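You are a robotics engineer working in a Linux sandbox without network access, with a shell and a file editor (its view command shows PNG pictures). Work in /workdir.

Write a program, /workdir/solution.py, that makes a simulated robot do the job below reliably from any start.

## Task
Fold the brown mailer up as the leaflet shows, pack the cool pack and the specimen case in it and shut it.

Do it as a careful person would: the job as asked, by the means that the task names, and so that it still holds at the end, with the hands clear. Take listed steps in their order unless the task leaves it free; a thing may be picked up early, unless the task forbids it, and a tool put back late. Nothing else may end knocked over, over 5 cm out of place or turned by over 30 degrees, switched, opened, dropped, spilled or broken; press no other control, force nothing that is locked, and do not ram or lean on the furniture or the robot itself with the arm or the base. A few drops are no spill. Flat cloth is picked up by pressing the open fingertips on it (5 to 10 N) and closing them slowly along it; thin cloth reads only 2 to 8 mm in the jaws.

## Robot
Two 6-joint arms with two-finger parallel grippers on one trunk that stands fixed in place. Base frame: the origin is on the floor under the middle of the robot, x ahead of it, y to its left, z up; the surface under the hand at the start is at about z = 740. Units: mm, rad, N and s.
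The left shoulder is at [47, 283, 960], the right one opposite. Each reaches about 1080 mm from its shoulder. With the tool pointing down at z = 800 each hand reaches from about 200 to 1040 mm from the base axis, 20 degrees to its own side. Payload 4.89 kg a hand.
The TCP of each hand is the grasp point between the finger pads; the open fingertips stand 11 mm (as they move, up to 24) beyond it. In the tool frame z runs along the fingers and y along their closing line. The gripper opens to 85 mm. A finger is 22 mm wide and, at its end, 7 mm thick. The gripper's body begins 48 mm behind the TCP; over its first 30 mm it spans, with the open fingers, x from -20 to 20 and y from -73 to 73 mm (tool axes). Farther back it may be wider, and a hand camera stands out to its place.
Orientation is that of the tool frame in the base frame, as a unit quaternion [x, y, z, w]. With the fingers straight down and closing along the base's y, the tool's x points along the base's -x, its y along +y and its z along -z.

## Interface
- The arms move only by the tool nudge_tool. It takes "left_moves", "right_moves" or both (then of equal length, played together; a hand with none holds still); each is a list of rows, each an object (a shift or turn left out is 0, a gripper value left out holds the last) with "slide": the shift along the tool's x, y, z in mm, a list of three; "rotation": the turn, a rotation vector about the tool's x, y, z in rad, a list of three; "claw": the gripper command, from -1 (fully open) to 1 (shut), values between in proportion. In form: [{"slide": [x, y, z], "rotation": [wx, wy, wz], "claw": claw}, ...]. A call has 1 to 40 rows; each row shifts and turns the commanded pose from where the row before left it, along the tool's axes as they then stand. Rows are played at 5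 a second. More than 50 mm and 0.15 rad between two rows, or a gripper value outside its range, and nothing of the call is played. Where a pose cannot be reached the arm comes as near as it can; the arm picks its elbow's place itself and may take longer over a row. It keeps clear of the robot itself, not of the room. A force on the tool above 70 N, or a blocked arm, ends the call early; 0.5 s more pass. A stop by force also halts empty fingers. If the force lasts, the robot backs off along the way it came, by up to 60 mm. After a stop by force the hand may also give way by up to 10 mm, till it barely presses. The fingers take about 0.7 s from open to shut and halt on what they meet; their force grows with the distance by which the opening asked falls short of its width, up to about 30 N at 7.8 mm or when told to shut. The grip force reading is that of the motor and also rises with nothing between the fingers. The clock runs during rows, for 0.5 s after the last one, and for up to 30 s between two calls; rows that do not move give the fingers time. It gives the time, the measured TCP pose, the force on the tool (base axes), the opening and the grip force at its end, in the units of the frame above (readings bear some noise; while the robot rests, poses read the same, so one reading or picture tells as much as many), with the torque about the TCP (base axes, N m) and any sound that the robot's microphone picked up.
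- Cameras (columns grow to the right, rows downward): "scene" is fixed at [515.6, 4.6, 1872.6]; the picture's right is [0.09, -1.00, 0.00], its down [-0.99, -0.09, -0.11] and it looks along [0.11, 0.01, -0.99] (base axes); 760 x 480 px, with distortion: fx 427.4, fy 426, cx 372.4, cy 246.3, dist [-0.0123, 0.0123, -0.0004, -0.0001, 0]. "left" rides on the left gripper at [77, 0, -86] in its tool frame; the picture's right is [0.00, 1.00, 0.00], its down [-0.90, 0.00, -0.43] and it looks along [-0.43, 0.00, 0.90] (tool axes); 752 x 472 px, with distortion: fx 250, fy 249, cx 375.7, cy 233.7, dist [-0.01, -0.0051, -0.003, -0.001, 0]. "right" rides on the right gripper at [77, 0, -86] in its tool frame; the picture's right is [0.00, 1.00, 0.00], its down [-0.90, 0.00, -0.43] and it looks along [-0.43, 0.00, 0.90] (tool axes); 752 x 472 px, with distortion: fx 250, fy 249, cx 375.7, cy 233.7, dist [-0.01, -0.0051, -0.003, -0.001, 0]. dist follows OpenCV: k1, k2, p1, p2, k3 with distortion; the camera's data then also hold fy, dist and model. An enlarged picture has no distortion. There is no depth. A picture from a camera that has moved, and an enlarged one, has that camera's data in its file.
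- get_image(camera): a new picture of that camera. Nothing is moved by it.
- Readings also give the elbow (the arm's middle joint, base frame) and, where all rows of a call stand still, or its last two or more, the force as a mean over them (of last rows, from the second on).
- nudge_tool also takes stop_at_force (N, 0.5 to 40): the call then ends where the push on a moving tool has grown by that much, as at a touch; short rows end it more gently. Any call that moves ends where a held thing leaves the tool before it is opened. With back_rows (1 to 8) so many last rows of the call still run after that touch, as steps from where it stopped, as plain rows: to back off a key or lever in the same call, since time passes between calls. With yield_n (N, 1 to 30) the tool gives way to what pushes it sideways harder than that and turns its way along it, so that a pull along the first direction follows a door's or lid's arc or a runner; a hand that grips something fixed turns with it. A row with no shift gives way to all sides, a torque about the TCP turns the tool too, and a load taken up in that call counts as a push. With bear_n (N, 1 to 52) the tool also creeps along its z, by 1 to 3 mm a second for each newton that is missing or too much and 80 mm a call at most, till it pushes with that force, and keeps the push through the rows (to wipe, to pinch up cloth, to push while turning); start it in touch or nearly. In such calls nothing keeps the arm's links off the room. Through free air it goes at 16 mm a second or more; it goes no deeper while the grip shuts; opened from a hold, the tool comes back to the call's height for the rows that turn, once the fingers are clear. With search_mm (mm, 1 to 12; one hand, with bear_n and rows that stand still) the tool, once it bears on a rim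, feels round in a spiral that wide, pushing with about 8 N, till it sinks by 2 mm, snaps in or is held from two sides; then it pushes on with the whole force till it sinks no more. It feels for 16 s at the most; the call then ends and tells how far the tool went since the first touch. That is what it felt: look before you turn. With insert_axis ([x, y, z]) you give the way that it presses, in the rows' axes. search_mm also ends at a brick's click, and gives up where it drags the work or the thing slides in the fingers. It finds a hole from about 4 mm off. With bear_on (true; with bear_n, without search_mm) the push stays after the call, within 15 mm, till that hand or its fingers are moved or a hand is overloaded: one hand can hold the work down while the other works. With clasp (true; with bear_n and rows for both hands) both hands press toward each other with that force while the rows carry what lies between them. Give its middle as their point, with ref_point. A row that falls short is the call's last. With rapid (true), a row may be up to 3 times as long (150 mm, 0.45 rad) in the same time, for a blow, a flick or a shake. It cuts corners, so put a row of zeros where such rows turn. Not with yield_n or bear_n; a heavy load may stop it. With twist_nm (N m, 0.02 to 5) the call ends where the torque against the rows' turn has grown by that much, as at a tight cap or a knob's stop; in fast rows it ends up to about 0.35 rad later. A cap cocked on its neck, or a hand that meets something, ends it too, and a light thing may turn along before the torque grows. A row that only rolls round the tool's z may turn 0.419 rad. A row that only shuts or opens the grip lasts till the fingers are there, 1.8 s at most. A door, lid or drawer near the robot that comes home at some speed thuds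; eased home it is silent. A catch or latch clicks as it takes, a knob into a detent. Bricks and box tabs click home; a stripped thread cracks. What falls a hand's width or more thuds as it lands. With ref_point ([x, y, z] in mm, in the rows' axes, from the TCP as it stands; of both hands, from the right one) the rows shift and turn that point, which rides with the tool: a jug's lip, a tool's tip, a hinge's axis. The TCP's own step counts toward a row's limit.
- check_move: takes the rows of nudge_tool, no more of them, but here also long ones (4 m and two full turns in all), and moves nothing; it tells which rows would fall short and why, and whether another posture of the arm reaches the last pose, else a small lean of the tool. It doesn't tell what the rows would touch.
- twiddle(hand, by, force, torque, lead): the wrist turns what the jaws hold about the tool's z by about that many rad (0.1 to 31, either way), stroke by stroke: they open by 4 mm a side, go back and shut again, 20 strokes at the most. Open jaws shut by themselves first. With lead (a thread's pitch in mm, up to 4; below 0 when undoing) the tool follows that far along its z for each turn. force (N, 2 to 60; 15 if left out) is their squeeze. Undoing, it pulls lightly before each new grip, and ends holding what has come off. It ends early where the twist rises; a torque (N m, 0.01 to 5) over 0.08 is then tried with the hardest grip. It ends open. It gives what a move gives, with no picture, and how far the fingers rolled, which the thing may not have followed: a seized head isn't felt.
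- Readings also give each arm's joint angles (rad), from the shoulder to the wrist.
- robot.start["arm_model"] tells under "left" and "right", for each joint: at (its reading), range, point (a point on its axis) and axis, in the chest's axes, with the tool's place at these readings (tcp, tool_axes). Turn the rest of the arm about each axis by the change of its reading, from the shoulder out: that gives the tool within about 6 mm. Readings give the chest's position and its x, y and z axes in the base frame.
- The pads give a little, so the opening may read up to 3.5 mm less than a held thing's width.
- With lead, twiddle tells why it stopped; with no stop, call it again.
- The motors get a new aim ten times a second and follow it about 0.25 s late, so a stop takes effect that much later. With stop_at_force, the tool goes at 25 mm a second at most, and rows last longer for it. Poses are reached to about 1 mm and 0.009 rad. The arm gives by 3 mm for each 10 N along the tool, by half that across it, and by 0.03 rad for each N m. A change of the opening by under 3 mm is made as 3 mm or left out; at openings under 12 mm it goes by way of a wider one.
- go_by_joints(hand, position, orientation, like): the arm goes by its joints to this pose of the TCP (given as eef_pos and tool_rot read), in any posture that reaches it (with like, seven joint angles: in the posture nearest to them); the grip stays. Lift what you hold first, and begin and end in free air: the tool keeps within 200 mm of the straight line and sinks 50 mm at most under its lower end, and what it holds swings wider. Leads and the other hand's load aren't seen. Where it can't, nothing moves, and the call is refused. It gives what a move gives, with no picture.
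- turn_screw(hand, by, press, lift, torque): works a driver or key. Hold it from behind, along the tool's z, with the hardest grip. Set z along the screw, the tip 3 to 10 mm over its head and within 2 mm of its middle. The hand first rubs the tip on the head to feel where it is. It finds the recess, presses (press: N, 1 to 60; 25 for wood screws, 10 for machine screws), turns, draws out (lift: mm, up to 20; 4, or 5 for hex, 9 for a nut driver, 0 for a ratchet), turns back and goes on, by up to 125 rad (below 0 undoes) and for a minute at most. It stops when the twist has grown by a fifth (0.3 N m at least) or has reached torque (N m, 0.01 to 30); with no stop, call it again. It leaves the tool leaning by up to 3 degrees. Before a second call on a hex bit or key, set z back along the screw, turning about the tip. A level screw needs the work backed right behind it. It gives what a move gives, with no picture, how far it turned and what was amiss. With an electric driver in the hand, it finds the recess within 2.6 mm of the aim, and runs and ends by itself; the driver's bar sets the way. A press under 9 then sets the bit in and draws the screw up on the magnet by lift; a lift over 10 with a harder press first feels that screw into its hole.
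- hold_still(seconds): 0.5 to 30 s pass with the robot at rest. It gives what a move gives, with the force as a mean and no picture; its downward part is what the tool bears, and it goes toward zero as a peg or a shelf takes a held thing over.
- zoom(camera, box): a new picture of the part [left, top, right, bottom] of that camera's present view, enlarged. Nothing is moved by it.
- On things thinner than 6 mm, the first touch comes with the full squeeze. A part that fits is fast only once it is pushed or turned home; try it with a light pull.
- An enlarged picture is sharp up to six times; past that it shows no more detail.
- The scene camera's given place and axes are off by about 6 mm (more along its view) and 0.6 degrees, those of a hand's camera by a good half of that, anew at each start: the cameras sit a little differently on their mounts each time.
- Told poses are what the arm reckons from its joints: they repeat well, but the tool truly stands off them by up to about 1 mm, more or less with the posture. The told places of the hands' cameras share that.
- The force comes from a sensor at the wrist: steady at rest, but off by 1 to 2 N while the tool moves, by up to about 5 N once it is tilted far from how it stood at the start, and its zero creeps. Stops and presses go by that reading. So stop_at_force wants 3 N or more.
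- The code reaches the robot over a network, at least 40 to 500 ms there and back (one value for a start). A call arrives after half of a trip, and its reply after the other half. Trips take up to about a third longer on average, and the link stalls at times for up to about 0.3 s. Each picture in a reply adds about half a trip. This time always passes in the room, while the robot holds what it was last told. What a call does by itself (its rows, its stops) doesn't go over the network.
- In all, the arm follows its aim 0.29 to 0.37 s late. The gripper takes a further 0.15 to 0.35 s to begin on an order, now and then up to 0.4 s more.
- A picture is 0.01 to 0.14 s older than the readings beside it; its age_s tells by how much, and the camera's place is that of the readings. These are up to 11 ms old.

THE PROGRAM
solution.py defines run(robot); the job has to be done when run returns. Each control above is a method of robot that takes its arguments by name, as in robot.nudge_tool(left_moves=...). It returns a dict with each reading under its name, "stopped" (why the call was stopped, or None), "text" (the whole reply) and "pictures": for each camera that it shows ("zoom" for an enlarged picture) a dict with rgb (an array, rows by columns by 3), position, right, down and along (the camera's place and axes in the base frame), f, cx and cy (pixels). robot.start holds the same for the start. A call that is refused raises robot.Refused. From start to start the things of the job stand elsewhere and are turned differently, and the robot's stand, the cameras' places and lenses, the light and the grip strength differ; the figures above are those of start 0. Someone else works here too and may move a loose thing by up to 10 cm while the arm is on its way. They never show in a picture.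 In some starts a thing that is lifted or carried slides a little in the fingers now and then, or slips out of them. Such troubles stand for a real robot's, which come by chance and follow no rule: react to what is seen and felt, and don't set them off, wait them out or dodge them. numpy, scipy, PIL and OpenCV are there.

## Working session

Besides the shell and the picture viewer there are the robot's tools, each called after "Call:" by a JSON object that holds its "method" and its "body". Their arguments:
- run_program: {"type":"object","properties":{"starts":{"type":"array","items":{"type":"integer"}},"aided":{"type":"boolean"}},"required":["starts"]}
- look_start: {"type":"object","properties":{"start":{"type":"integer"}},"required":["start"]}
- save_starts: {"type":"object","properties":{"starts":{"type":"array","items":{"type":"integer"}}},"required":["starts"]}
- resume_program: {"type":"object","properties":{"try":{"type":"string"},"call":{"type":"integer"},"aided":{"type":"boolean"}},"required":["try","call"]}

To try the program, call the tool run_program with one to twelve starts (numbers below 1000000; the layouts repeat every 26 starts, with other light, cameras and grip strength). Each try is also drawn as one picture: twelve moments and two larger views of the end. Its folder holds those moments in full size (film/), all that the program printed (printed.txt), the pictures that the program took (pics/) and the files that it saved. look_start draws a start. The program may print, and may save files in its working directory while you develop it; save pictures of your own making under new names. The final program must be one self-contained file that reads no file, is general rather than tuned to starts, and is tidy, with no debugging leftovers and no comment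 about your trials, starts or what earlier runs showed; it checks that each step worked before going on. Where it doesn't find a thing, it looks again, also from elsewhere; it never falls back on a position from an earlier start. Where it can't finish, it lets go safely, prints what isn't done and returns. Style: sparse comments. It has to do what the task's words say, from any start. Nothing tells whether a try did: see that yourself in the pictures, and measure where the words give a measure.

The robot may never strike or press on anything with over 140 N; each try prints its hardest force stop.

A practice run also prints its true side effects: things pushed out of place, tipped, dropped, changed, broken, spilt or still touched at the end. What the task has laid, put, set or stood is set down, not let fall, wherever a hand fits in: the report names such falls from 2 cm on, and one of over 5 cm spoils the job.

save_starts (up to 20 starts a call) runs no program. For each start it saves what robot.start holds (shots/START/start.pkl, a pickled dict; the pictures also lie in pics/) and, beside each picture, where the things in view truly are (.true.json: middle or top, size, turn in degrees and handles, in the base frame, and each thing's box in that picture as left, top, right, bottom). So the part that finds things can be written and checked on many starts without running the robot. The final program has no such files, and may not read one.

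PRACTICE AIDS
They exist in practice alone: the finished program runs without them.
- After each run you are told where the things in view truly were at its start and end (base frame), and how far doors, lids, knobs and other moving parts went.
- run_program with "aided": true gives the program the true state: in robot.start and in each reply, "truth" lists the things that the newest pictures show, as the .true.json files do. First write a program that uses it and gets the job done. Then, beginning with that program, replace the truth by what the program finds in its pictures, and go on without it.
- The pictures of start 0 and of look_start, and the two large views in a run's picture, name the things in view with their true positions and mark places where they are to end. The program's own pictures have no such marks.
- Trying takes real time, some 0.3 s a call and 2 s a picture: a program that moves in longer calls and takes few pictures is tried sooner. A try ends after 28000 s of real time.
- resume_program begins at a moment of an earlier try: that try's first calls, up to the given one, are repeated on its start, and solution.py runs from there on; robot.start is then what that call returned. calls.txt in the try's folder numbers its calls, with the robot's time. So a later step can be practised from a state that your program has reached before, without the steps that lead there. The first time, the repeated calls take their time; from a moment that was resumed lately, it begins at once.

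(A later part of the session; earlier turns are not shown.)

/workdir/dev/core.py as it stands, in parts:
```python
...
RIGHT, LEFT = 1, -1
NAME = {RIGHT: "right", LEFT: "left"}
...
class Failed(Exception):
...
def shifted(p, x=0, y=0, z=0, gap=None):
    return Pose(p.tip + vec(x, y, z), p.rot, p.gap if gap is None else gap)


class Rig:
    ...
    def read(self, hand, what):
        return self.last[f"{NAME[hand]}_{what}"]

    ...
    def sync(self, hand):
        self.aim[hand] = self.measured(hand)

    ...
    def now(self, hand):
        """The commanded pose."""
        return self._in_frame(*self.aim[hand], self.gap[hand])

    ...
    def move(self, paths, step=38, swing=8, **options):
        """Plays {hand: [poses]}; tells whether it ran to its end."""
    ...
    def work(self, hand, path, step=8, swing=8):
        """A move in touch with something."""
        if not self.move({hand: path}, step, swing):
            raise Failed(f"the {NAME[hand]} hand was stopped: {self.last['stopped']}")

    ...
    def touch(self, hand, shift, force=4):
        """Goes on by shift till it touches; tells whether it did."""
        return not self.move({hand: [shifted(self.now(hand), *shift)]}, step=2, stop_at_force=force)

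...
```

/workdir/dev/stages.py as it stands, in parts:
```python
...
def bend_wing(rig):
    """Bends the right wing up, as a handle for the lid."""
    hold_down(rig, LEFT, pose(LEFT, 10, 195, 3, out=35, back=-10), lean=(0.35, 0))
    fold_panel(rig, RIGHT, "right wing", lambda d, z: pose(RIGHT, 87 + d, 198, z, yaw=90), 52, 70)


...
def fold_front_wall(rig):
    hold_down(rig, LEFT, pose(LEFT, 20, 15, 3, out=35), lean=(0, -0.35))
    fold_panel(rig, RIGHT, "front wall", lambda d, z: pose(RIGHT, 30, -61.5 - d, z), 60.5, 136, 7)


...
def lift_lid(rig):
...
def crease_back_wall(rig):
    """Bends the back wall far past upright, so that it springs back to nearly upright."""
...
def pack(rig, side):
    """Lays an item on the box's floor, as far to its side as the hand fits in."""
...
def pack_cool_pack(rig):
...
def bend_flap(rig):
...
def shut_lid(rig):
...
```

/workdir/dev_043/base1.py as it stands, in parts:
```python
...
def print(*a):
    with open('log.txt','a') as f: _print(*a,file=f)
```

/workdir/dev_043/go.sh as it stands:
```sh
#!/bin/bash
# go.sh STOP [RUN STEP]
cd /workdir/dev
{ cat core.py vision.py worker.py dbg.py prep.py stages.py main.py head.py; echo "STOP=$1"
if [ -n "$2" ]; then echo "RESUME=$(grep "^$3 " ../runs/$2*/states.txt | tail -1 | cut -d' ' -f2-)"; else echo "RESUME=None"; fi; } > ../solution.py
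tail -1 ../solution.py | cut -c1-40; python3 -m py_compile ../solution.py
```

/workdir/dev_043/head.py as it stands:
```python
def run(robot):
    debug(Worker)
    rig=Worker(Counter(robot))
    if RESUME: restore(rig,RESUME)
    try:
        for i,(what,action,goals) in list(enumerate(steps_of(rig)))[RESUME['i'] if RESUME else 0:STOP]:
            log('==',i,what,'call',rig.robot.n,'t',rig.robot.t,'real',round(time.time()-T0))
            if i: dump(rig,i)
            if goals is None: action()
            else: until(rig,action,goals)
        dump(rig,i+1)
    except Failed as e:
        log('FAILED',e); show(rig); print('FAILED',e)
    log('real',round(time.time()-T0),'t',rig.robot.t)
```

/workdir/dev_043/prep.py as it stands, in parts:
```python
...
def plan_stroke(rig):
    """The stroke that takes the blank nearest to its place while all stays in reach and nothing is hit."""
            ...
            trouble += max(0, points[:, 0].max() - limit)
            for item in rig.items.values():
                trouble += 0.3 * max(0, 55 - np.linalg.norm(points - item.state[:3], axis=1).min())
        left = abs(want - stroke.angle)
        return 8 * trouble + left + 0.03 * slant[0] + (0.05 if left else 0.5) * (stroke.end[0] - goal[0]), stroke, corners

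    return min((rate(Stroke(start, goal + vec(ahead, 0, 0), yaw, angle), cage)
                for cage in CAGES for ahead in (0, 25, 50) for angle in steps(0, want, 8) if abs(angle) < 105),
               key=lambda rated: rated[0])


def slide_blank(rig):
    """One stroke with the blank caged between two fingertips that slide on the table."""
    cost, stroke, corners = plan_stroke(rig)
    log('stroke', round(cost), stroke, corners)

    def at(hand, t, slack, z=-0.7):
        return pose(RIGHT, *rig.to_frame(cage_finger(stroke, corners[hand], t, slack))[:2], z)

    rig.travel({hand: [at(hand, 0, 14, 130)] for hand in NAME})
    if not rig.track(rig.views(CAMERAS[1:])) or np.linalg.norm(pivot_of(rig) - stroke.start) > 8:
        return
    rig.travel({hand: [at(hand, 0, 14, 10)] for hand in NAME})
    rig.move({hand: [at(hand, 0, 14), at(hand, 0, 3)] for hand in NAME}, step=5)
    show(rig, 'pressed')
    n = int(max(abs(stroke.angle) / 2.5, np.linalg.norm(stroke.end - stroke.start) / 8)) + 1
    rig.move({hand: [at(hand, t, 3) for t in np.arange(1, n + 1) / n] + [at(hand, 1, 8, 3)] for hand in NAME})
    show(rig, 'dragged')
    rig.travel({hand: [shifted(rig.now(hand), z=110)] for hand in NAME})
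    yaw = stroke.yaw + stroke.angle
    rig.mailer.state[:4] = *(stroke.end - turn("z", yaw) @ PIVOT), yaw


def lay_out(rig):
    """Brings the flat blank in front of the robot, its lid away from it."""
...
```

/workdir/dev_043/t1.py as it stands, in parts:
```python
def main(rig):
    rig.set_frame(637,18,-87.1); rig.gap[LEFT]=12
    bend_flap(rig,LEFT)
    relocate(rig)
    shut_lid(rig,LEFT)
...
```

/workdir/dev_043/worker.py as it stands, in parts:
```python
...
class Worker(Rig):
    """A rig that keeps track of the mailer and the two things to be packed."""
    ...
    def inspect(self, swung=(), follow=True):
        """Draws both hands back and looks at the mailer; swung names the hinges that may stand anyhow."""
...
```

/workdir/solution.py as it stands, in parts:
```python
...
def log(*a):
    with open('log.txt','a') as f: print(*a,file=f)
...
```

```bash
cd /workdir/dev; python3 - <<'E'
import re
p=open('prep.py').read()
p=p.replace("z=-0.7):","z=-1.6):")
p=p.replace("""               key=lambda rated: rated[0])
""","""               key=lambda rated: rated[0])[1:]
""")
p=p.replace("""    cost, stroke, corners = plan_stroke(rig)
    log('stroke', round(cost), stroke, corners)""","""    stroke, corners = plan_stroke(rig)
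    log('stroke', stroke, corners)""")
open('prep.py','w').write(p)

open('main.py','w').write('''

def let_go(rig):
    """Sets down what is held, loosens the jaws and draws both hands off the work."""
    for hand in NAME:
        rig.sync(hand)
    if rig.load:
        rig.touch(rig.load, (0, 0, -90), 3)
        rig.load = None
    for hand in NAME:
        gap = rig.read(hand, "finger_gap")
        loose = shifted(rig.now(hand), gap=min(85, gap + 20) if gap > 1 else 0)
        back = shifted(loose, *(-60 * loose.rot[:, 2]))
        rig.move({hand: [loose, loose, back, shifted(back, z=60)]}, step=15)


def until(rig, action, goals, tries=3):
    """Repeats an action until it is seen to have worked; goals gives hinges' (usual, least) angles."""
    checked = {part: least for part, (_, least) in goals.items() if least}
    for _ in range(tries):
        trouble = None
        try:
            action()
        except Failed as why:
            log('TROUBLE', why)
            trouble = why
            let_go(rig)
        for part, (usual, _) in goals.items():
            rig.mailer[part] = usual
        rig.inspect(checked)
        short = [part for part, least in checked.items() if rig.mailer[part] < least]
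        if not short and (checked or not trouble):
            return
    raise trouble or Failed(f"the {short[0]} stands at only {rig.mailer[short[0]]:.0f} degrees")


def steps_of(rig):
    """The job as a list of (what it does, action, goals)."""
    job = [("lay the blank out", lambda: lay_out(rig), {}),
           ("bend a wing", lambda: bend_wing(rig), {"right wing": (32, 22)}),
           ("lift the lid", lambda: lift_lid(rig), {"back wall": (48, 36)}),
           ("fold the back wall", lambda: crease_back_wall(rig), {"back wall": (77, 69)})]

    def both(what, action, goals):
        for hand, side in NAME.items():
            job.append((what.format(side), lambda hand=hand: action(rig, hand),
                        {part.format(side): angles for part, angles in goals.items()}))

    both("crease the {} inner wall", bend_inner_wall, {"{} inner wall": (40, 28)})
    job.append(("fold the front wall", lambda: fold_front_wall(rig), {"front wall": (79, 69)}))
    both("fold the {} ears in", fold_ears,
         {"back wall": (71, 0), "front wall": (73, 0), "{} back ear": (84, 72), "{} front ear": (87, 72)})
    both("raise the {} wall", raise_side, {"{} inner wall": (33, 0), "{} outer wall": (40, 24)})
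    both("roll the {} wall in", roll_side, {"{} outer wall": (90, 80)})
    job += [("pack the cool pack", lambda: pack_cool_pack(rig), {}),
            ("pack the specimen case", lambda: pack(rig, RIGHT), {})]
    both("fold the {} wing", fold_wing, {"{} wing": (95, 85)})
    job += [("bend the tuck flap", lambda: bend_flap(rig), {"flap": (44, 25)}),
            ("shut the lid", lambda: shut_lid(rig), {"lid": (91, 84), "flap": (105, 75)})]
    return job
''')
open('tail.py','w').write('''

def run(robot):
    rig = Worker(robot)
    job = steps_of(rig)
    for done, (what, action, goals) in enumerate(job):
        try:
            until(rig, action, goals)
        except (Failed, robot.Refused) as why:
            print(f"Could not {what}: {why}.")
            print("Not done:", ", ".join(step[0] for step in job[done:]))
            let_go(rig)
            return
    print("The mailer is folded, packed and shut.")
''')
h=open('head.py').read()
h=h.replace("""            if goals is None: action()
            else: until(rig,action,goals)
""","""            until(rig,action,goals)
""")
open('head.py','w').write(h)
open('final.sh','w').write('''#!/bin/bash
cd /workdir/dev
cat core.py vision.py worker.py prep.py stages.py main.py tail.py | grep -v '^ *\\(log\\|show\\|peek\\)(' > ../solution.py
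python3 -m py_compile ../solution.py; wc -l ../solution.py; python3 -m pyflakes ../solution.py 2>/dev/null
''')
E
chmod +x final.sh; ./final.sh; grep -n "log(\|show(\|peek(" ../solution.py; awk 'length>120' ../solution.py; ./go.sh None
```

```text
1212 ../solution.py
309:        warmth, self.light = np.log(rgb[..., 0] / rgb[..., 2]), np.log(rgb[..., 1])
    return Thing(name, {name: Panel(None, None, None, [box(-length / 2, length / 2, -width / 2, width / 2)])}, 18, warmth)
        for angle, zero, point, axis in zip(self.read(hand, "joint angles"), model["at"], model["point"], model["axis"]):
        search(self.mailer, views if flat else views[:1], self.mounts, was[3] + np.arange(-180, 180, 6) / (1 if flat else 4))
        return 8 * trouble + left + 0.03 * slant[0] + (0.05 if left else 0.5) * (stroke.end[0] - goal[0]), stroke, corners
    over = [astride(hand, 50, 62, 51, 235), astride(hand, 50, 62, 51), astride(hand, 25, 56, 50), astride(hand, 12, 48, 46)]
    rig.travel({LEFT: [flap_fork(48, 30, 80), pose(LEFT, 100, -20, 260, yaw=60)], RIGHT: [shifted(rig.now(RIGHT), z=110)]})
RESUME=None
```

Call:
{"method": "run_program", "body": {"starts": [26,27,29,30,35,37,38,39,40,41,42,44], "aided": true}}

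```text
start 26: the program ran to its end; ended at 760 s after 429 calls; force stops 0; side effects: none; picture: runs/044_start26/film.png
truly, at the start (base frame, mm): brown mailer middle [743.0, 31.0, 741.0], turned -96.0 degrees; cool pack middle [784.0, 419.0, 749.0], turned -119.0 degrees; brown mailer inside top [747.0, 31.0, 743.0], turned -96.0 degrees; specimen case middle [597.0, -372.0, 749.0], turned -109.0 degrees; brown mailer right front ear middle [640.0, -81.0, 741.0], turned to -0.0 degrees (shut 90.0, open 0.0); brown mailer right inner wall middle [723.0, -164.0, 741.0], turned to 0.0 degrees (shut 90.0, open 0.0); brown mailer right wall top middle [726.0, -131.0, 741.0], turned to 0.0 degrees (shut 90.0, open 0.0); brown mailer right outer wall middle [730.0, -97.0, 741.0], turned to 0.0 degrees (shut 90.0, open 0.0); brown mailer left inner wall middle [763.0, 226.0, 741.0], turned to 0.0 degrees (shut 90.0, open 0.0); brown mailer left front ear middle [665.0, 162.0, 741.0], turned to -0.0 degrees (shut 90.0, open 0.0); brown mailer left wall top middle [760.0, 193.0, 741.0], turned to 0.0 degrees (shut 90.0, open 0.0); brown mailer left outer wall middle [756.0, 159.0, 741.0], turned to 0.0 degrees (shut 90.0, open 0.0); brown mailer right back ear middle [820.0, -100.0, 741.0], turned to 0.0 degrees (shut 90.0, open 0.0); brown mailer front wall middle [652.0, 40.0, 741.0], turned to 0.0 degrees (shut 90.0, open 0.0); brown mailer left back ear middle [846.0, 143.0, 741.0], turned to 0.0 degrees (shut 90.0, open 0.0)
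truly, at the end (base frame, mm): brown mailer left wall top middle [646.0, 96.0, 803.0], turned to 88.0 degrees (shut 90.0, open 0.0); brown mailer right wall top middle [643.0, -94.0, 803.0], turned to 88.9 degrees (shut 90.0, open 0.0); brown mailer left outer wall middle [646.0, 100.0, 772.0], turned to 89.6 degrees (shut 90.0, open 0.0); brown mailer right outer wall middle [643.0, -97.0, 772.0], turned to 89.5 degrees (shut 90.0, open 0.0); brown mailer left lid wing middle [646.0, 87.0, 779.0], turned to 94.5 degrees (shut 90.0, open 0.0); brown mailer right lid wing middle [643.0, -84.0, 779.0], turned to 94.4 degrees (shut 90.0, open 0.0); brown mailer left inner wall middle [646.0, 93.0, 773.0], turned to 91.3 degrees (shut 90.0, open 0.0); brown mailer right inner wall middle [643.0, -90.0, 773.0], turned to 90.5 degrees (shut 90.0, open 0.0); brown mailer lid middle [645.0, 1.0, 801.0], turned to 90.0 degrees (shut 90.0, open 0.0); brown mailer tuck flap middle [586.0, 2.0, 773.0], turned to 89.7 degrees (shut 90.0, open 0.0); brown mailer front wall middle [583.0, 2.0, 772.0], turned to 89.2 degrees (shut 90.0, open 0.0); brown mailer back wall middle [706.0, 0.0, 772.0], turned to 91.2 degrees (shut 90.0, open 0.0)
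truly, parts that move: brown mailer right front ear turns from 90 (shut) to 0 (open) degrees: -0 at the start, -0 to 149.9 on the way, 89.5 at the end; brown mailer right inner wall turns from 90 (shut) to 0 (open) degrees: 0 at the start, 0 to 123.4 on the way, 90.5 at the end; brown mailer right wall top turns from 90 (shut) to 0 (open) degrees: 0 at the start, -0.8 to 90.1 on the way, 88.9 at the end; brown mailer right outer wall turns from 90 (shut) to 0 (open) degrees: 0 at the start, 0 to 92.7 on the way, 89.5 at the end; brown mailer left inner wall turns from 90 (shut) to 0 (open) degrees: 0 at the start, 0 to 126.5 on the way, 91.3 at the end; brown mailer left front ear turns from 90 (shut) to 0 (open) degrees: -0 at the start, -0 to 149.8 on the way, 89.5 at the end; brown mailer left wall top turns from 90 (shut) to 0 (open) degrees: 0 at the start, -0.9 to 89.3 on the way, 88 at the end; brown mailer left outer wall turns from 90 (shut) to 0 (open) degrees: 0 at the start, -0.1 to 90.5 on the way, 89.6 at the end

start 27: the program ran to its end; ended at 778 s after 419 calls; force stops 0; side effects: none; picture: runs/044_start27/film.png
truly, at the start (base frame, mm): brown mailer middle [755.0, -152.0, 741.0], turned -82.0 degrees; cool pack middle [678.0, 265.0, 749.0], turned -48.0 degrees; brown mailer inside top [759.0, -151.0, 743.0], turned -82.0 degrees; specimen case middle [848.0, -451.0, 749.0], turned 129.0 degrees; brown mailer right front ear middle [683.0, -286.0, 741.0], turned to -0.0 degrees (shut 90.0, open 0.0); brown mailer left front ear middle [647.0, -44.0, 741.0], turned to -0.0 degrees (shut 90.0, open 0.0); brown mailer left inner wall middle [727.0, 42.0, 741.0], turned to 0.0 degrees (shut 90.0, open 0.0);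 brown mailer left wall top middle [731.0, 10.0, 741.0], turned to 0.0 degrees (shut 90.0, open 0.0); brown mailer left outer wall middle [736.0, -24.0, 741.0], turned to 0.0 degrees (shut 90.0, open 0.0); brown mailer right inner wall middle [783.0, -346.0, 741.0], turned to 0.0 degrees (shut 90.0, open 0.0); brown mailer right wall top middle [779.0, -313.0, 741.0], turned to 0.0 degrees (shut 90.0, open 0.0); brown mailer front wall middle [664.0, -165.0, 741.0], turned to 0.0 degrees (shut 90.0, open 0.0); brown mailer right outer wall middle [774.0, -279.0, 741.0], turned to 0.0 degrees (shut 90.0, open 0.0); brown mailer left back ear middle [827.0, -17.0, 741.0], turned to 0.0 degrees (shut 90.0, open 0.0)
truly, at the end (base frame, mm): brown mailer left wall top middle [663.0, 88.0, 802.0], turned to 92.8 degrees (shut 90.0, open 0.0); brown mailer right wall top middle [666.0, -103.0, 802.0], turned to 92.3 degrees (shut 90.0, open 0.0); brown mailer left outer wall middle [663.0, 91.0, 772.0], turned to 89.6 degrees (shut 90.0, open 0.0); brown mailer right outer wall middle [666.0, -106.0, 772.0], turned to 89.6 degrees (shut 90.0, open 0.0); brown mailer left lid wing middle [663.0, 78.0, 778.0], turned to 94.5 degrees (shut 90.0, open 0.0); brown mailer right lid wing middle [666.0, -93.0, 778.0], turned to 94.9 degrees (shut 90.0, open 0.0); brown mailer left inner wall middle [663.0, 84.0, 772.0], turned to 86.5 degrees (shut 90.0, open 0.0); brown mailer right inner wall middle [666.0, -99.0, 772.0], turned to 87.0 degrees (shut 90.0, open 0.0); brown mailer lid middle [665.0, -8.0, 800.0], turned to 91.0 degrees (shut 90.0, open 0.0); brown mailer front wall middle [603.0, -9.0, 772.0], turned to 89.2 degrees (shut 90.0, open 0.0); brown mailer tuck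 flap middle [606.0, -9.0, 771.0], turned to 88.6 degrees (shut 90.0, open 0.0); brown mailer back wall middle [725.0, -7.0, 772.0], turned to 91.2 degrees (shut 90.0, open 0.0)
truly, parts that move: brown mailer right front ear turns from 90 (shut) to 0 (open) degrees: -0 at the start, -0.1 to 149.7 on the way, 89.5 at the end; brown mailer left front ear turns from 90 (shut) to 0 (open) degrees: -0 at the start, -0.1 to 148.4 on the way, 89.5 at the end; brown mailer left inner wall turns from 90 (shut) to 0 (open) degrees: 0 at the start, 0 to 125.2 on the way, 86.5 at the end; brown mailer left wall top turns from 90 (shut) to 0 (open) degrees: 0 at the start, -1 to 94.1 on the way, 92.8 at the end; brown mailer left outer wall turns from 90 (shut) to 0 (open) degrees: 0 at the start, -0.1 to 90.5 on the way, 89.6 at the end; brown mailer right inner wall turns from 90 (shut) to 0 (open) degrees: 0 at the start, 0 to 122.1 on the way, 87 at the end; brown mailer right wall top turns from 90 (shut) to 0 (open) degrees: 0 at the start, -0.8 to 93.5 on the way, 92.3 at the end; brown mailer front wall turns from 90 (shut) to 0 (open) degrees: 0 at the start, -0.1 to 134.1 on the way, 89.2 at the end

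start 29: the program ran to its end; ended at 767 s after 425 calls; force stops 0; side effects: none; picture: runs/044_start29/film.png
truly, at the start (base frame, mm): brown mailer middle [731.0, 100.0, 741.0], turned -122.0 degrees; cool pack middle [624.0, 386.0, 749.0], turned -21.0 degrees; brown mailer inside top [734.0, 98.0, 743.0], turned -122.0 degrees; specimen case middle [721.0, -169.0, 749.0], turned -55.0 degrees; brown mailer right inner wall middle [627.0, -66.0, 741.0], turned to 0.0 degrees (shut 90.0, open 0.0); brown mailer right wall top middle [644.0, -38.0, 741.0], turned to 0.0 degrees (shut 90.0, open 0.0); brown mailer right back ear middle [743.0, -52.0, 741.0], turned to 0.0 degrees (shut 90.0, open 0.0); brown mailer right lid wing middle [828.0, -90.0, 741.0], turned to 0.0 degrees (shut 90.0, open 0.0); brown mailer right outer wall middle [662.0, -9.0, 741.0], turned to 0.0 degrees (shut 90.0, open 0.0); brown mailer front wall middle [653.0, 149.0, 741.0], turned to 0.0 degrees (shut 90.0, open 0.0); brown mailer left front ear middle [719.0, 252.0, 741.0], turned to -0.0 degrees (shut 90.0, open 0.0); brown mailer right front ear middle [589.0, 45.0, 741.0], turned to -0.0 degrees (shut 90.0, open 0.0); brown mailer left outer wall middle [799.0, 210.0, 741.0], turned to 0.0 degrees (shut 90.0, open 0.0); brown mailer left wall top middle [817.0, 238.0, 741.0], turned to 0.0 degrees (shut 90.0, open 0.0); brown mailer back wall middle [809.0, 51.0, 741.0], turned to -0.0 degrees (shut 90.0, open 0.0); brown mailer lid middle [885.0, 3.0, 741.0], turned to -0.0 degrees (shut 90.0, open 0.0)
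truly, at the end (base frame, mm): brown mailer right wall top middle [648.0, -92.0, 803.0], turned to 89.3 degrees (shut 90.0, open 0.0); brown mailer left wall top middle [649.0, 98.0, 802.0], turned to 92.4 degrees (shut 90.0, open 0.0); brown mailer right outer wall middle [648.0, -96.0, 772.0], turned to 89.5 degrees (shut 90.0, open 0.0); brown mailer left outer wall middle [649.0, 101.0, 772.0], turned to 89.6 degrees (shut 90.0, open 0.0); brown mailer right lid wing middle [647.0, -82.0, 779.0], turned to 94.8 degrees (shut 90.0, open 0.0); brown mailer left lid wing middle [649.0, 88.0, 779.0], turned to 95.6 degrees (shut 90.0, open 0.0); brown mailer right inner wall middle [648.0, -89.0, 773.0], turned to 90.0 degrees (shut 90.0, open 0.0); brown mailer left inner wall middle [649.0, 94.0, 772.0], turned to 86.9 degrees (shut 90.0, open 0.0); brown mailer lid middle [649.0, 3.0, 801.0], turned to 90.2 degrees (shut 90.0, open 0.0); brown mailer tuck flap middle [590.0, 3.0, 773.0], turned to 89.4 degrees (shut 90.0, open 0.0); brown mailer front wall middle [587.0, 3.0, 772.0], turned to 89.2 degrees (shut 90.0, open 0.0); brown mailer back wall middle [709.0, 2.0, 772.0], turned to 91.1 degrees (shut 90.0, open 0.0)
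truly, parts that move: brown mailer right inner wall turns from 90 (shut) to 0 (open) degrees: 0 at the start, 0 to 122.2 on the way, 90 at the end; brown mailer right wall top turns from 90 (shut) to 0 (open) degrees: 0 at the start, -1.3 to 90.5 on the way, 89.3 at the end; brown mailer right back ear turns from 90 (shut) to 0 (open) degrees: 0 at the start, -2.2 to 146.3 on the way, 89.5 at the end; brown mailer right lid wing turns from 90 (shut) to 0 (open) degrees: 0 at the start, 0 to 161 on the way, 94.8 at the end; brown mailer right outer wall turns from 90 (shut) to 0 (open) degrees: 0 at the start, -0.1 to 92.4 on the way, 89.5 at the end; brown mailer front wall turns from 90 (shut) to 0 (open) degrees: 0 at the start, 0 to 133.5 on the way, 89.2 at the end; brown mailer left front ear turns from 90 (shut) to 0 (open) degrees: -0 at the start, -0 to 149.1 on the way, 89.5 at the end; brown mailer right front ear turns from 90 (shut) to 0 (open) degrees: -0 at the start, -0 to 150.4 on the way, 89.5 at the end

start 30: the program ran to its end; ended at 912 s after 470 calls; force stops 0; side effects: none; picture: runs/044_start30/film.png
truly, at the start (base frame, mm): brown mailer middle [642.0, 21.0, 741.0], turned -110.0 degrees; cool pack middle [803.0, 251.0, 749.0], turned 126.0 degrees; brown mailer inside top [646.0, 19.0, 743.0], turned -110.0 degrees; specimen case middle [757.0, -358.0, 749.0], turned 49.0 degrees; brown mailer right inner wall middle [574.0, -163.0, 741.0], turned to 0.0 degrees (shut 90.0, open 0.0); brown mailer left front ear middle [599.0, 167.0, 741.0], turned to -0.0 degrees (shut 90.0, open 0.0); brown mailer right wall top middle [586.0, -132.0, 741.0], turned to 0.0 degrees (shut 90.0, open 0.0); brown mailer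 left inner wall middle [710.0, 205.0, 741.0], turned to 0.0 degrees (shut 90.0, open 0.0); brown mailer left wall top middle [699.0, 174.0, 741.0], turned to 0.0 degrees (shut 90.0, open 0.0); brown mailer left outer wall middle [687.0, 142.0, 741.0], turned to 0.0 degrees (shut 90.0, open 0.0); brown mailer right back ear middle [685.0, -125.0, 741.0], turned to 0.0 degrees (shut 90.0, open 0.0); brown mailer right outer wall middle [597.0, -100.0, 741.0], turned to 0.0 degrees (shut 90.0, open 0.0); brown mailer right lid wing middle [776.0, -146.0, 741.0], turned to 0.0 degrees (shut 90.0, open 0.0); brown mailer front wall middle [556.0, 53.0, 741.0], turned to 0.0 degrees (shut 90.0, open 0.0); brown mailer right front ear middle [515.0, -62.0, 741.0], turned to -0.0 degrees (shut 90.0, open 0.0); brown mailer left back ear middle [770.0, 104.0, 741.0], turned to 0.0 degrees (shut 90.0, open 0.0)
truly, at the end (base frame, mm): brown mailer right wall top middle [635.0, -96.0, 803.0], turned to 84.9 degrees (shut 90.0, open 0.0); brown mailer left wall top middle [641.0, 94.0, 802.0], turned to 91.8 degrees (shut 90.0, open 0.0); brown mailer right outer wall middle [635.0, -99.0, 772.0], turned to 89.6 degrees (shut 90.0, open 0.0); brown mailer left outer wall middle [642.0, 98.0, 772.0], turned to 89.6 degrees (shut 90.0, open 0.0); brown mailer right lid wing middle [636.0, -86.0, 778.0], turned to 94.9 degrees (shut 90.0, open 0.0); brown mailer right inner wall middle [636.0, -92.0, 773.0], turned to 94.4 degrees (shut 90.0, open 0.0); brown mailer left lid wing middle [641.0, 84.0, 778.0], turned to 95.7 degrees (shut 90.0, open 0.0); brown mailer left inner wall middle [641.0, 91.0, 772.0], turned to 87.5 degrees (shut 90.0, open 0.0); brown mailer lid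 middle [639.0, -1.0, 801.0], turned to 90.7 degrees (shut 90.0, open 0.0); brown mailer tuck flap middle [580.0, 1.0, 772.0], turned to 88.9 degrees (shut 90.0, open 0.0); brown mailer front wall middle [577.0, 1.0, 772.0], turned to 89.3 degrees (shut 90.0, open 0.0); brown mailer back wall middle [699.0, -3.0, 772.0], turned to 91.0 degrees (shut 90.0, open 0.0)
truly, parts that move: brown mailer right inner wall turns from 90 (shut) to 0 (open) degrees: 0 at the start, 0 to 123.3 on the way, 94.4 at the end; brown mailer left front ear turns from 90 (shut) to 0 (open) degrees: -0 at the start, -0 to 149.3 on the way, 89.5 at the end; brown mailer right wall top turns from 90 (shut) to 0 (open) degrees: 0 at the start, -1.1 to 86 on the way, 84.9 at the end; brown mailer left inner wall turns from 90 (shut) to 0 (open) degrees: 0 at the start, 0 to 123.8 on the way, 87.5 at the end; brown mailer left wall top turns from 90 (shut) to 0 (open) degrees: 0 at the start, -1.1 to 93.1 on the way, 91.8 at the end; brown mailer left outer wall turns from 90 (shut) to 0 (open) degrees: 0 at the start, -0.1 to 90.4 on the way, 89.6 at the end; brown mailer right back ear turns from 90 (shut) to 0 (open) degrees: 0 at the start, -2.4 to 145.3 on the way, 89.5 at the end; brown mailer right outer wall turns from 90 (shut) to 0 (open) degrees: 0 at the start, -0.1 to 92.3 on the way, 89.6 at the end

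start 35: the program ran to its end; ended at 37 s after 26 calls; force stops 0; side effects: none; picture: runs/044_start35/film.png
truly, at the start (base frame, mm): brown mailer middle [824.0, 46.0, 741.0], turned 137.0 degrees; cool pack middle [763.0, 299.0, 749.0], turned 179.0 degrees; brown mailer inside top [822.0, 43.0, 743.0], turned 137.0 degrees; specimen case middle [865.0, -287.0, 749.0], turned 14.0 degrees; brown mailer left lid wing middle [779.0, -163.0, 741.0], turned to 0.0 degrees (shut 90.0, open 0.0); brown mailer tuck flap middle [640.0, -151.0, 741.0], turned to -0.0 degrees (shut 90.0, open 0.0); brown mailer right inner wall middle [681.0, 180.0, 741.0], turned to 0.0 degrees (shut 90.0, open 0.0); brown mailer lid middle [700.0, -87.0, 741.0], turned to -0.0 degrees (shut 90.0, open 0.0); brown mailer right wall top middle [705.0, 157.0, 741.0], turned to 0.0 degrees (shut 90.0, open 0.0); brown mailer left back ear middle [852.0, -104.0, 741.0], turned to 0.0 degrees (shut 90.0, open 0.0); brown mailer right back ear middle [673.0, 63.0, 741.0], turned to 0.0 degrees (shut 90.0, open 0.0); brown mailer right outer wall middle [730.0, 134.0, 741.0], turned to 0.0 degrees (shut 90.0, open 0.0); brown mailer back wall middle [761.0, -21.0, 741.0], turned to -0.0 degrees (shut 90.0, open 0.0); brown mailer right lid wing middle [619.0, -13.0, 741.0], turned to 0.0 degrees (shut 90.0, open 0.0); brown mailer right front ear middle [797.0, 196.0, 741.0], turned to -0.0 degrees (shut 90.0, open 0.0)
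truly, at the end (base frame, mm): brown mailer middle [824.0, 46.0, 741.0], turned 137.0 degrees; cool pack middle [763.0, 299.0, 749.0], turned 179.0 degrees; brown mailer inside top [822.0, 43.0, 743.0], turned 137.0 degrees; specimen case middle [865.0, -287.0, 749.0], turned 14.0 degrees; brown mailer front wall middle [887.0, 113.0, 741.0], turned to 0.0 degrees (shut 90.0, open 0.0); brown mailer back wall middle [761.0, -21.0, 741.0], turned to -0.0 degrees (shut 90.0, open 0.0); brown mailer right outer wall middle [730.0, 134.0, 741.0], turned to 0.0 degrees (shut 90.0, open 0.0); brown mailer right front ear middle [797.0, 196.0, 741.0], turned to -0.0 degrees (shut 90.0, open 0.0); brown mailer right wall top middle [705.0, 157.0, 741.0], turned to 0.0 degrees (shut 90.0, open 0.0); brown mailer left outer wall middle [919.0, -42.0, 741.0], turned to 0.0 degrees (shut 90.0, open 0.0); brown mailer right back ear middle [673.0, 63.0, 741.0], turned to 0.0 degrees (shut 90.0, open 0.0); brown mailer left front ear middle [976.0, 28.0, 741.0], turned to -0.0 degrees (shut 90.0, open 0.0); brown mailer right inner wall middle [681.0, 180.0, 741.0], turned to 0.0 degrees (shut 90.0, open 0.0); brown mailer left back ear middle [852.0, -104.0, 741.0], turned to 0.0 degrees (shut 90.0, open 0.0); brown mailer left wall top middle [943.0, -65.0, 741.0], turned to 0.0 degrees (shut 90.0, open 0.0); brown mailer lid middle [700.0, -87.0, 741.0], turned to -0.0 degrees (shut 90.0, open 0.0)
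truly, parts that move: brown mailer left lid wing turns from 90 (shut) to 0 (open) degrees: 0 at the start, 0 to 0 on the way, 0 at the end; brown mailer tuck flap turns from 90 (shut) to 0 (open) degrees: -0 at the start, -0 to -0 on the way, -0 at the end; brown mailer right inner wall turns from 90 (shut) to 0 (open) degrees: 0 at the start, 0 to 0 on the way, 0 at the end; brown mailer lid turns from 90 (shut) to 0 (open) degrees: -0 at the start, -0 to -0 on the way, -0 at the end; brown mailer right wall top turns from 90 (shut) to 0 (open) degrees: 0 at the start, 0 to 0 on the way, 0 at the end; brown mailer left back ear turns from 90 (shut) to 0 (open) degrees: 0 at the start, 0 to 0 on the way, 0 at the end; brown mailer right back ear turns from 90 (shut) to 0 (open) degrees: 0 at the start, 0 to 0 on the way, 0 at the end; brown mailer right outer wall turns from 90 (shut) to 0 (open) degrees: 0 at the start, 0 to 0 on the way, 0 at the end
FAILED a pose is out of reach

start 37: the program ran to its end; ended at 919 s after 503 calls; force stops 0; side effects: none; picture: runs/044_start37/film.png
truly, at the start (base frame, mm): brown mailer middle [768.0, 20.0, 741.0], turned 87.0 degrees; cool pack middle [805.0, 382.0, 749.0], turned 36.0 degrees; brown mailer inside top [764.0, 21.0, 743.0], turned 87.0 degrees; specimen case middle [616.0, -274.0, 749.0], turned 56.0 degrees; brown mailer right lid wing middle [590.0, 139.0, 741.0], turned to 0.0 degrees (shut 90.0, open 0.0); brown mailer right back ear middle [683.0, 147.0, 741.0], turned to 0.0 degrees (shut 90.0, open 0.0); brown mailer left inner wall middle [758.0, -176.0, 741.0], turned to 0.0 degrees (shut 90.0, open 0.0); brown mailer right inner wall middle [778.0, 216.0, 741.0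], turned to 0.0 degrees (shut 90.0, open 0.0); brown mailer left wall top middle [759.0, -142.0, 741.0], turned to 0.0 degrees (shut 90.0, open 0.0); brown mailer right wall top middle [776.0, 183.0, 741.0], turned to 0.0 degrees (shut 90.0, open 0.0); brown mailer left back ear middle [671.0, -97.0, 741.0], turned to 0.0 degrees (shut 90.0, open 0.0); brown mailer right outer wall middle [774.0, 149.0, 741.0], turned to 0.0 degrees (shut 90.0, open 0.0); brown mailer left outer wall middle [761.0, -108.0, 741.0], turned to 0.0 degrees (shut 90.0, open 0.0); brown mailer lid middle [585.0, 30.0, 741.0], turned to -0.0 degrees (shut 90.0, open 0.0); brown mailer tuck flap middle [499.0, 34.0, 741.0], turned to -0.0 degrees (shut 90.0, open 0.0); brown mailer back wall middle [676.0, 25.0, 741.0], turned to -0.0 degrees (shut 90.0, open 0.0)
truly, at the end (base frame, mm): brown mailer left wall top middle [643.0, 92.0, 802.0], turned to 92.6 degrees (shut 90.0, open 0.0); brown mailer right wall top middle [655.0, -98.0, 802.0], turned to 91.8 degrees (shut 90.0, open 0.0); brown mailer left outer wall middle [643.0, 95.0, 772.0], turned to 89.6 degrees (shut 90.0, open 0.0); brown mailer right outer wall middle [655.0, -101.0, 772.0], turned to 89.6 degrees (shut 90.0, open 0.0); brown mailer left lid wing middle [644.0, 82.0, 778.0], turned to 94.6 degrees (shut 90.0, open 0.0); brown mailer left inner wall middle [644.0, 88.0, 772.0], turned to 86.8 degrees (shut 90.0, open 0.0); brown mailer right lid wing middle [654.0, -88.0, 778.0], turned to 94.6 degrees (shut 90.0, open 0.0); brown mailer right inner wall middle [655.0, -94.0, 772.0], turned to 87.5 degrees (shut 90.0, open 0.0); brown mailer lid middle [650.0, -3.0, 800.0], turned to 91.1 degrees (shut 90.0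, open 0.0); brown mailer front wall middle [587.0, -7.0, 772.0], turned to 89.3 degrees (shut 90.0, open 0.0); brown mailer tuck flap middle [590.0, -7.0, 771.0], turned to 88.5 degrees (shut 90.0, open 0.0); brown mailer back wall middle [710.0, 1.0, 772.0], turned to 91.1 degrees (shut 90.0, open 0.0)
truly, parts that move: brown mailer right lid wing turns from 90 (shut) to 0 (open) degrees: 0 at the start, 0 to 160.6 on the way, 94.6 at the end; brown mailer right back ear turns from 90 (shut) to 0 (open) degrees: 0 at the start, -2.8 to 145.8 on the way, 89.5 at the end; brown mailer left inner wall turns from 90 (shut) to 0 (open) degrees: 0 at the start, 0 to 124.4 on the way, 86.8 at the end; brown mailer right inner wall turns from 90 (shut) to 0 (open) degrees: 0 at the start, 0 to 124 on the way, 87.5 at the end; brown mailer left wall top turns from 90 (shut) to 0 (open) degrees: 0 at the start, -1 to 94 on the way, 92.6 at the end; brown mailer right wall top turns from 90 (shut) to 0 (open) degrees: 0 at the start, -0.8 to 93.2 on the way, 91.8 at the end; brown mailer left back ear turns from 90 (shut) to 0 (open) degrees: 0 at the start, -2.8 to 144.8 on the way, 89.5 at the end; brown mailer right outer wall turns from 90 (shut) to 0 (open) degrees: 0 at the start, -0.1 to 91.3 on the way, 89.6 at the end

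start 38: the program ran to its end; ended at 784 s after 443 calls; force stops 0; side effects: none; picture: runs/044_start38/film.png
truly, at the start (base frame, mm): brown mailer middle [768.0, 9.0, 741.0], turned 102.0 degrees; cool pack middle [720.0, 485.0, 749.0], turned 40.0 degrees; brown mailer inside top [765.0, 8.0, 743.0], turned 102.0 degrees; specimen case middle [813.0, -314.0, 749.0], turned -56.0 degrees; brown mailer left back ear middle [705.0, -130.0, 741.0], turned to 0.0 degrees (shut 90.0, open 0.0); brown mailer left inner wall middle [809.0, -183.0, 741.0], turned to 0.0 degrees (shut 90.0, open 0.0); brown mailer right inner wall middle [728.0, 201.0, 741.0], turned to 0.0 degrees (shut 90.0, open 0.0); brown mailer left lid wing middle [612.0, -137.0, 741.0], turned to 0.0 degrees (shut 90.0, open 0.0); brown mailer left wall top middle [802.0, -150.0, 741.0], turned to 0.0 degrees (shut 90.0, open 0.0); brown mailer right wall top middle [735.0, 168.0, 741.0], turned to 0.0 degrees (shut 90.0, open 0.0); brown mailer left outer wall middle [795.0, -117.0, 741.0], turned to 0.0 degrees (shut 90.0, open 0.0); brown mailer right back ear middle [654.0, 110.0, 741.0], turned to 0.0 degrees (shut 90.0, open 0.0); brown mailer right outer wall middle [742.0, 135.0, 741.0], turned to 0.0 degrees (shut 90.0, open 0.0); brown mailer right lid wing middle [566.0, 78.0, 741.0], turned to 0.0 degrees (shut 90.0, open 0.0); brown mailer right front ear middle [832.0, 147.0, 741.0], turned to -0.0 degrees (shut 90.0, open 0.0); brown mailer lid middle [590.0, -29.0, 741.0], turned to -0.0 degrees (shut 90.0, open 0.0)
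truly, at the end (base frame, mm): brown mailer left wall top middle [649.0, 98.0, 802.0], turned to 92.9 degrees (shut 90.0, open 0.0); brown mailer right wall top middle [639.0, -93.0, 803.0], turned to 90.3 degrees (shut 90.0, open 0.0); brown mailer left outer wall middle [649.0, 101.0, 772.0], turned to 89.6 degrees (shut 90.0, open 0.0); brown mailer right outer wall middle [639.0, -96.0, 772.0], turned to 89.5 degrees (shut 90.0, open 0.0); brown mailer left lid wing middle [648.0, 89.0, 778.0], turned to 91.6 degrees (shut 90.0, open 0.0); brown mailer right lid wing middle [640.0, -83.0, 778.0], turned to 94.2 degrees (shut 90.0, open 0.0); brown mailer left inner wall middle [648.0, 94.0, 772.0], turned to 86.5 degrees (shut 90.0, open 0.0); brown mailer right inner wall middle [640.0, -89.0, 772.0], turned to 89.0 degrees (shut 90.0, open 0.0); brown mailer lid middle [644.0, 3.0, 800.0], turned to 91.0 degrees (shut 90.0, open 0.0); brown mailer front wall middle [582.0, 6.0, 772.0], turned to 89.2 degrees (shut 90.0, open 0.0); brown mailer tuck flap middle [585.0, 5.0, 771.0], turned to 88.6 degrees (shut 90.0, open 0.0); brown mailer back wall middle [705.0, 0.0, 772.0], turned to 91.2 degrees (shut 90.0, open 0.0)
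truly, parts that move: brown mailer left back ear turns from 90 (shut) to 0 (open) degrees: 0 at the start, -1.4 to 147.6 on the way, 89.5 at the end; brown mailer left inner wall turns from 90 (shut) to 0 (open) degrees: 0 at the start, 0 to 124.9 on the way, 86.5 at the end; brown mailer right inner wall turns from 90 (shut) to 0 (open) degrees: 0 at the start, 0 to 122.6 on the way, 89 at the end; brown mailer left lid wing turns from 90 (shut) to 0 (open) degrees: 0 at the start, -0.7 to 160.9 on the way, 91.6 at the end; brown mailer left wall top turns from 90 (shut) to 0 (open) degrees: 0 at the start, -1.1 to 94.1 on the way, 92.9 at the end; brown mailer right wall top turns from 90 (shut) to 0 (open) degrees: 0 at the start, -0.8 to 91.3 on the way, 90.3 at the end; brown mailer left outer wall turns from 90 (shut) to 0 (open) degrees: 0 at the start, -0.1 to 90.5 on the way, 89.6 at the end; brown mailer right back ear turns from 90 (shut) to 0 (open) degrees: 0 at the start, -1.1 to 145.2 on the way, 89.5 at the end

start 39: the program ran to its end; ended at 775 s after 452 calls; force stops 0; side effects: none; picture: runs/044_start39/film.png
truly, at the start (base frame, mm): brown mailer middle [724.0, 113.0, 741.0], turned -141.0 degrees; cool pack middle [735.0, 380.0, 749.0], turned 16.0 degrees; brown mailer inside top [727.0, 110.0, 743.0], turned -141.0 degrees; specimen case middle [664.0, -262.0, 749.0], turned 123.0 degrees; brown mailer right inner wall middle [571.0, -10.0, 741.0], turned to 0.0 degrees (shut 90.0, open 0.0); brown mailer right wall top middle [597.0, 11.0, 741.0], turned to 0.0 degrees (shut 90.0, open 0.0); brown mailer right back ear middle [685.0, -35.0, 741.0], turned to 0.0 degrees (shut 90.0, open 0.0); brown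 mailer right outer wall middle [623.0, 32.0, 741.0], turned to 0.0 degrees (shut 90.0, open 0.0); brown mailer left front ear middle [763.0, 260.0, 741.0], turned to -0.0 degrees (shut 90.0, open 0.0); brown mailer right lid wing middle [753.0, -99.0, 741.0], turned to 0.0 degrees (shut 90.0, open 0.0); brown mailer front wall middle [667.0, 184.0, 741.0], turned to 0.0 degrees (shut 90.0, open 0.0); brown mailer right front ear middle [572.0, 107.0, 741.0], turned to -0.0 degrees (shut 90.0, open 0.0); brown mailer left outer wall middle [825.0, 193.0, 741.0], turned to 0.0 degrees (shut 90.0, open 0.0); brown mailer left wall top middle [852.0, 214.0, 741.0], turned to 0.0 degrees (shut 90.0, open 0.0); brown mailer back wall middle [782.0, 41.0, 741.0], turned to -0.0 degrees (shut 90.0, open 0.0); brown mailer left inner wall middle [878.0, 235.0, 741.0], turned to 0.0 degrees (shut 90.0, open 0.0)
truly, at the end (base frame, mm): brown mailer left wall top middle [646.0, 96.0, 802.0], turned to 92.4 degrees (shut 90.0, open 0.0); brown mailer right wall top middle [640.0, -94.0, 803.0], turned to 90.4 degrees (shut 90.0, open 0.0); brown mailer left outer wall middle [646.0, 100.0, 772.0], turned to 89.6 degrees (shut 90.0, open 0.0); brown mailer right outer wall middle [640.0, -97.0, 772.0], turned to 89.5 degrees (shut 90.0, open 0.0); brown mailer left lid wing middle [646.0, 86.0, 778.0], turned to 94.6 degrees (shut 90.0, open 0.0); brown mailer right lid wing middle [640.0, -84.0, 778.0], turned to 95.8 degrees (shut 90.0, open 0.0); brown mailer left inner wall middle [646.0, 92.0, 772.0], turned to 86.9 degrees (shut 90.0, open 0.0); brown mailer right inner wall middle [640.0, -90.0, 772.0], turned to 88.9 degrees (shut 90.0, open 0.0); brown mailer lid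 middle [644.0, 1.0, 801.0], turned to 90.6 degrees (shut 90.0, open 0.0); brown mailer tuck flap middle [584.0, 3.0, 772.0], turned to 89.1 degrees (shut 90.0, open 0.0); brown mailer front wall middle [581.0, 3.0, 772.0], turned to 89.2 degrees (shut 90.0, open 0.0); brown mailer back wall middle [704.0, -1.0, 772.0], turned to 91.1 degrees (shut 90.0, open 0.0)
truly, parts that move: brown mailer right inner wall turns from 90 (shut) to 0 (open) degrees: 0 at the start, 0 to 122.6 on the way, 88.9 at the end; brown mailer right wall top turns from 90 (shut) to 0 (open) degrees: 0 at the start, -0.9 to 91.2 on the way, 90.4 at the end; brown mailer right back ear turns from 90 (shut) to 0 (open) degrees: 0 at the start, -1.6 to 145.9 on the way, 89.5 at the end; brown mailer right outer wall turns from 90 (shut) to 0 (open) degrees: 0 at the start, -0.2 to 92 on the way, 89.5 at the end; brown mailer left front ear turns from 90 (shut) to 0 (open) degrees: -0 at the start, -0 to 150.6 on the way, 89.5 at the end; brown mailer right lid wing turns from 90 (shut) to 0 (open) degrees: 0 at the start, 0 to 162.9 on the way, 95.8 at the end; brown mailer front wall turns from 90 (shut) to 0 (open) degrees: 0 at the start, 0 to 134 on the way, 89.2 at the end; brown mailer right front ear turns from 90 (shut) to 0 (open) degrees: -0 at the start, -0 to 151 on the way, 89.5 at the end

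start 40: the program ran to its end; ended at 947 s after 431 calls; force stops 0; side effects: none; picture: runs/044_start40/film.png
truly, at the start (base frame, mm): brown mailer middle [673.0, 175.0, 741.0], turned 153.0 degrees; cool pack middle [840.0, 448.0, 749.0], turned -73.0 degrees; brown mailer inside top [671.0, 171.0, 743.0], turned 153.0 degrees; specimen case middle [777.0, -227.0, 749.0], turned -118.0 degrees; brown mailer tuck flap middle [550.0, -65.0, 741.0], turned to -0.0 degrees (shut 90.0, open 0.0); brown mailer left lid wing middle [687.0, -39.0, 741.0], turned to 0.0 degrees (shut 90.0, open 0.0); brown mailer lid middle [590.0, 12.0, 741.0], turned to -0.0 degrees (shut 90.0, open 0.0); brown mailer left back ear middle [740.0, 38.0, 741.0], turned to 0.0 degrees (shut 90.0, open 0.0); brown mailer right lid wing middle [492.0, 61.0, 741.0], turned to 0.0 degrees (shut 90.0, open 0.0); brown mailer back wall middle [631.0, 93.0, 741.0], turned to -0.0 degrees (shut 90.0, open 0.0); brown mailer right back ear middle [523.0, 150.0, 741.0], turned to 0.0 degrees (shut 90.0, open 0.0); brown mailer left outer wall middle [788.0, 116.0, 741.0], turned to 0.0 degrees (shut 90.0, open 0.0); brown mailer left wall top middle [818.0, 100.0, 741.0], turned to 0.0 degrees (shut 90.0, open 0.0); brown mailer left inner wall middle [847.0, 85.0, 741.0], turned to 0.0 degrees (shut 90.0, open 0.0)
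truly, at the end (base frame, mm): brown mailer right wall top middle [646.0, -94.0, 803.0], turned to 89.4 degrees (shut 90.0, open 0.0); brown mailer left wall top middle [646.0, 96.0, 802.0], turned to 91.0 degrees (shut 90.0, open 0.0); brown mailer right outer wall middle [646.0, -97.0, 772.0], turned to 89.6 degrees (shut 90.0, open 0.0); brown mailer left outer wall middle [646.0, 100.0, 772.0], turned to 89.6 degrees (shut 90.0, open 0.0); brown mailer right lid wing middle [646.0, -84.0, 778.0], turned to 95.1 degrees (shut 90.0, open 0.0); brown mailer left lid wing middle [646.0, 86.0, 778.0], turned to 94.9 degrees (shut 90.0, open 0.0); brown mailer right inner wall middle [646.0, -90.0, 773.0], turned to 90.0 degrees (shut 90.0, open 0.0); brown mailer left inner wall middle [646.0, 93.0, 772.0], turned to 88.4 degrees (shut 90.0, open 0.0); brown mailer lid middle [646.0, 1.0, 800.0], turned to 91.0 degrees (shut 90.0, open 0.0); brown mailer front wall middle [584.0, 2.0, 772.0], turned to 89.3 degrees (shut 90.0, open 0.0); brown mailer tuck flap middle [587.0, 2.0, 771.0], turned to 88.6 degrees (shut 90.0, open 0.0); brown mailer back wall middle [707.0, 1.0, 772.0], turned to 91.1 degrees (shut 90.0, open 0.0)
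truly, parts that move: brown mailer tuck flap turns from 90 (shut) to 0 (open) degrees: -0 at the start, -0 to 125 on the way, 88.6 at the end; brown mailer left lid wing turns from 90 (shut) to 0 (open) degrees: 0 at the start, 0 to 160.6 on the way, 94.9 at the end; brown mailer lid turns from 90 (shut) to 0 (open) degrees: -0 at the start, -2.3 to 91 on the way, 91 at the end; brown mailer left back ear turns from 90 (shut) to 0 (open) degrees: 0 at the start, -2 to 145.7 on the way, 89.5 at the end; brown mailer right lid wing turns from 90 (shut) to 0 (open) degrees: 0 at the start, 0 to 161 on the way, 95.1 at the end; brown mailer back wall turns from 90 (shut) to 0 (open) degrees: -0 at the start, -0 to 135.8 on the way, 91.1 at the end; brown mailer right back ear turns from 90 (shut) to 0 (open) degrees: 0 at the start, -2 to 145.1 on the way, 89.5 at the end; brown mailer left outer wall turns from 90 (shut) to 0 (open) degrees: 0 at the start, -0.1 to 90.5 on the way, 89.6 at the end

start 41: the program ran to its end; ended at 776 s after 435 calls; force stops 0; side effects: none; picture: runs/044_start41/film.png
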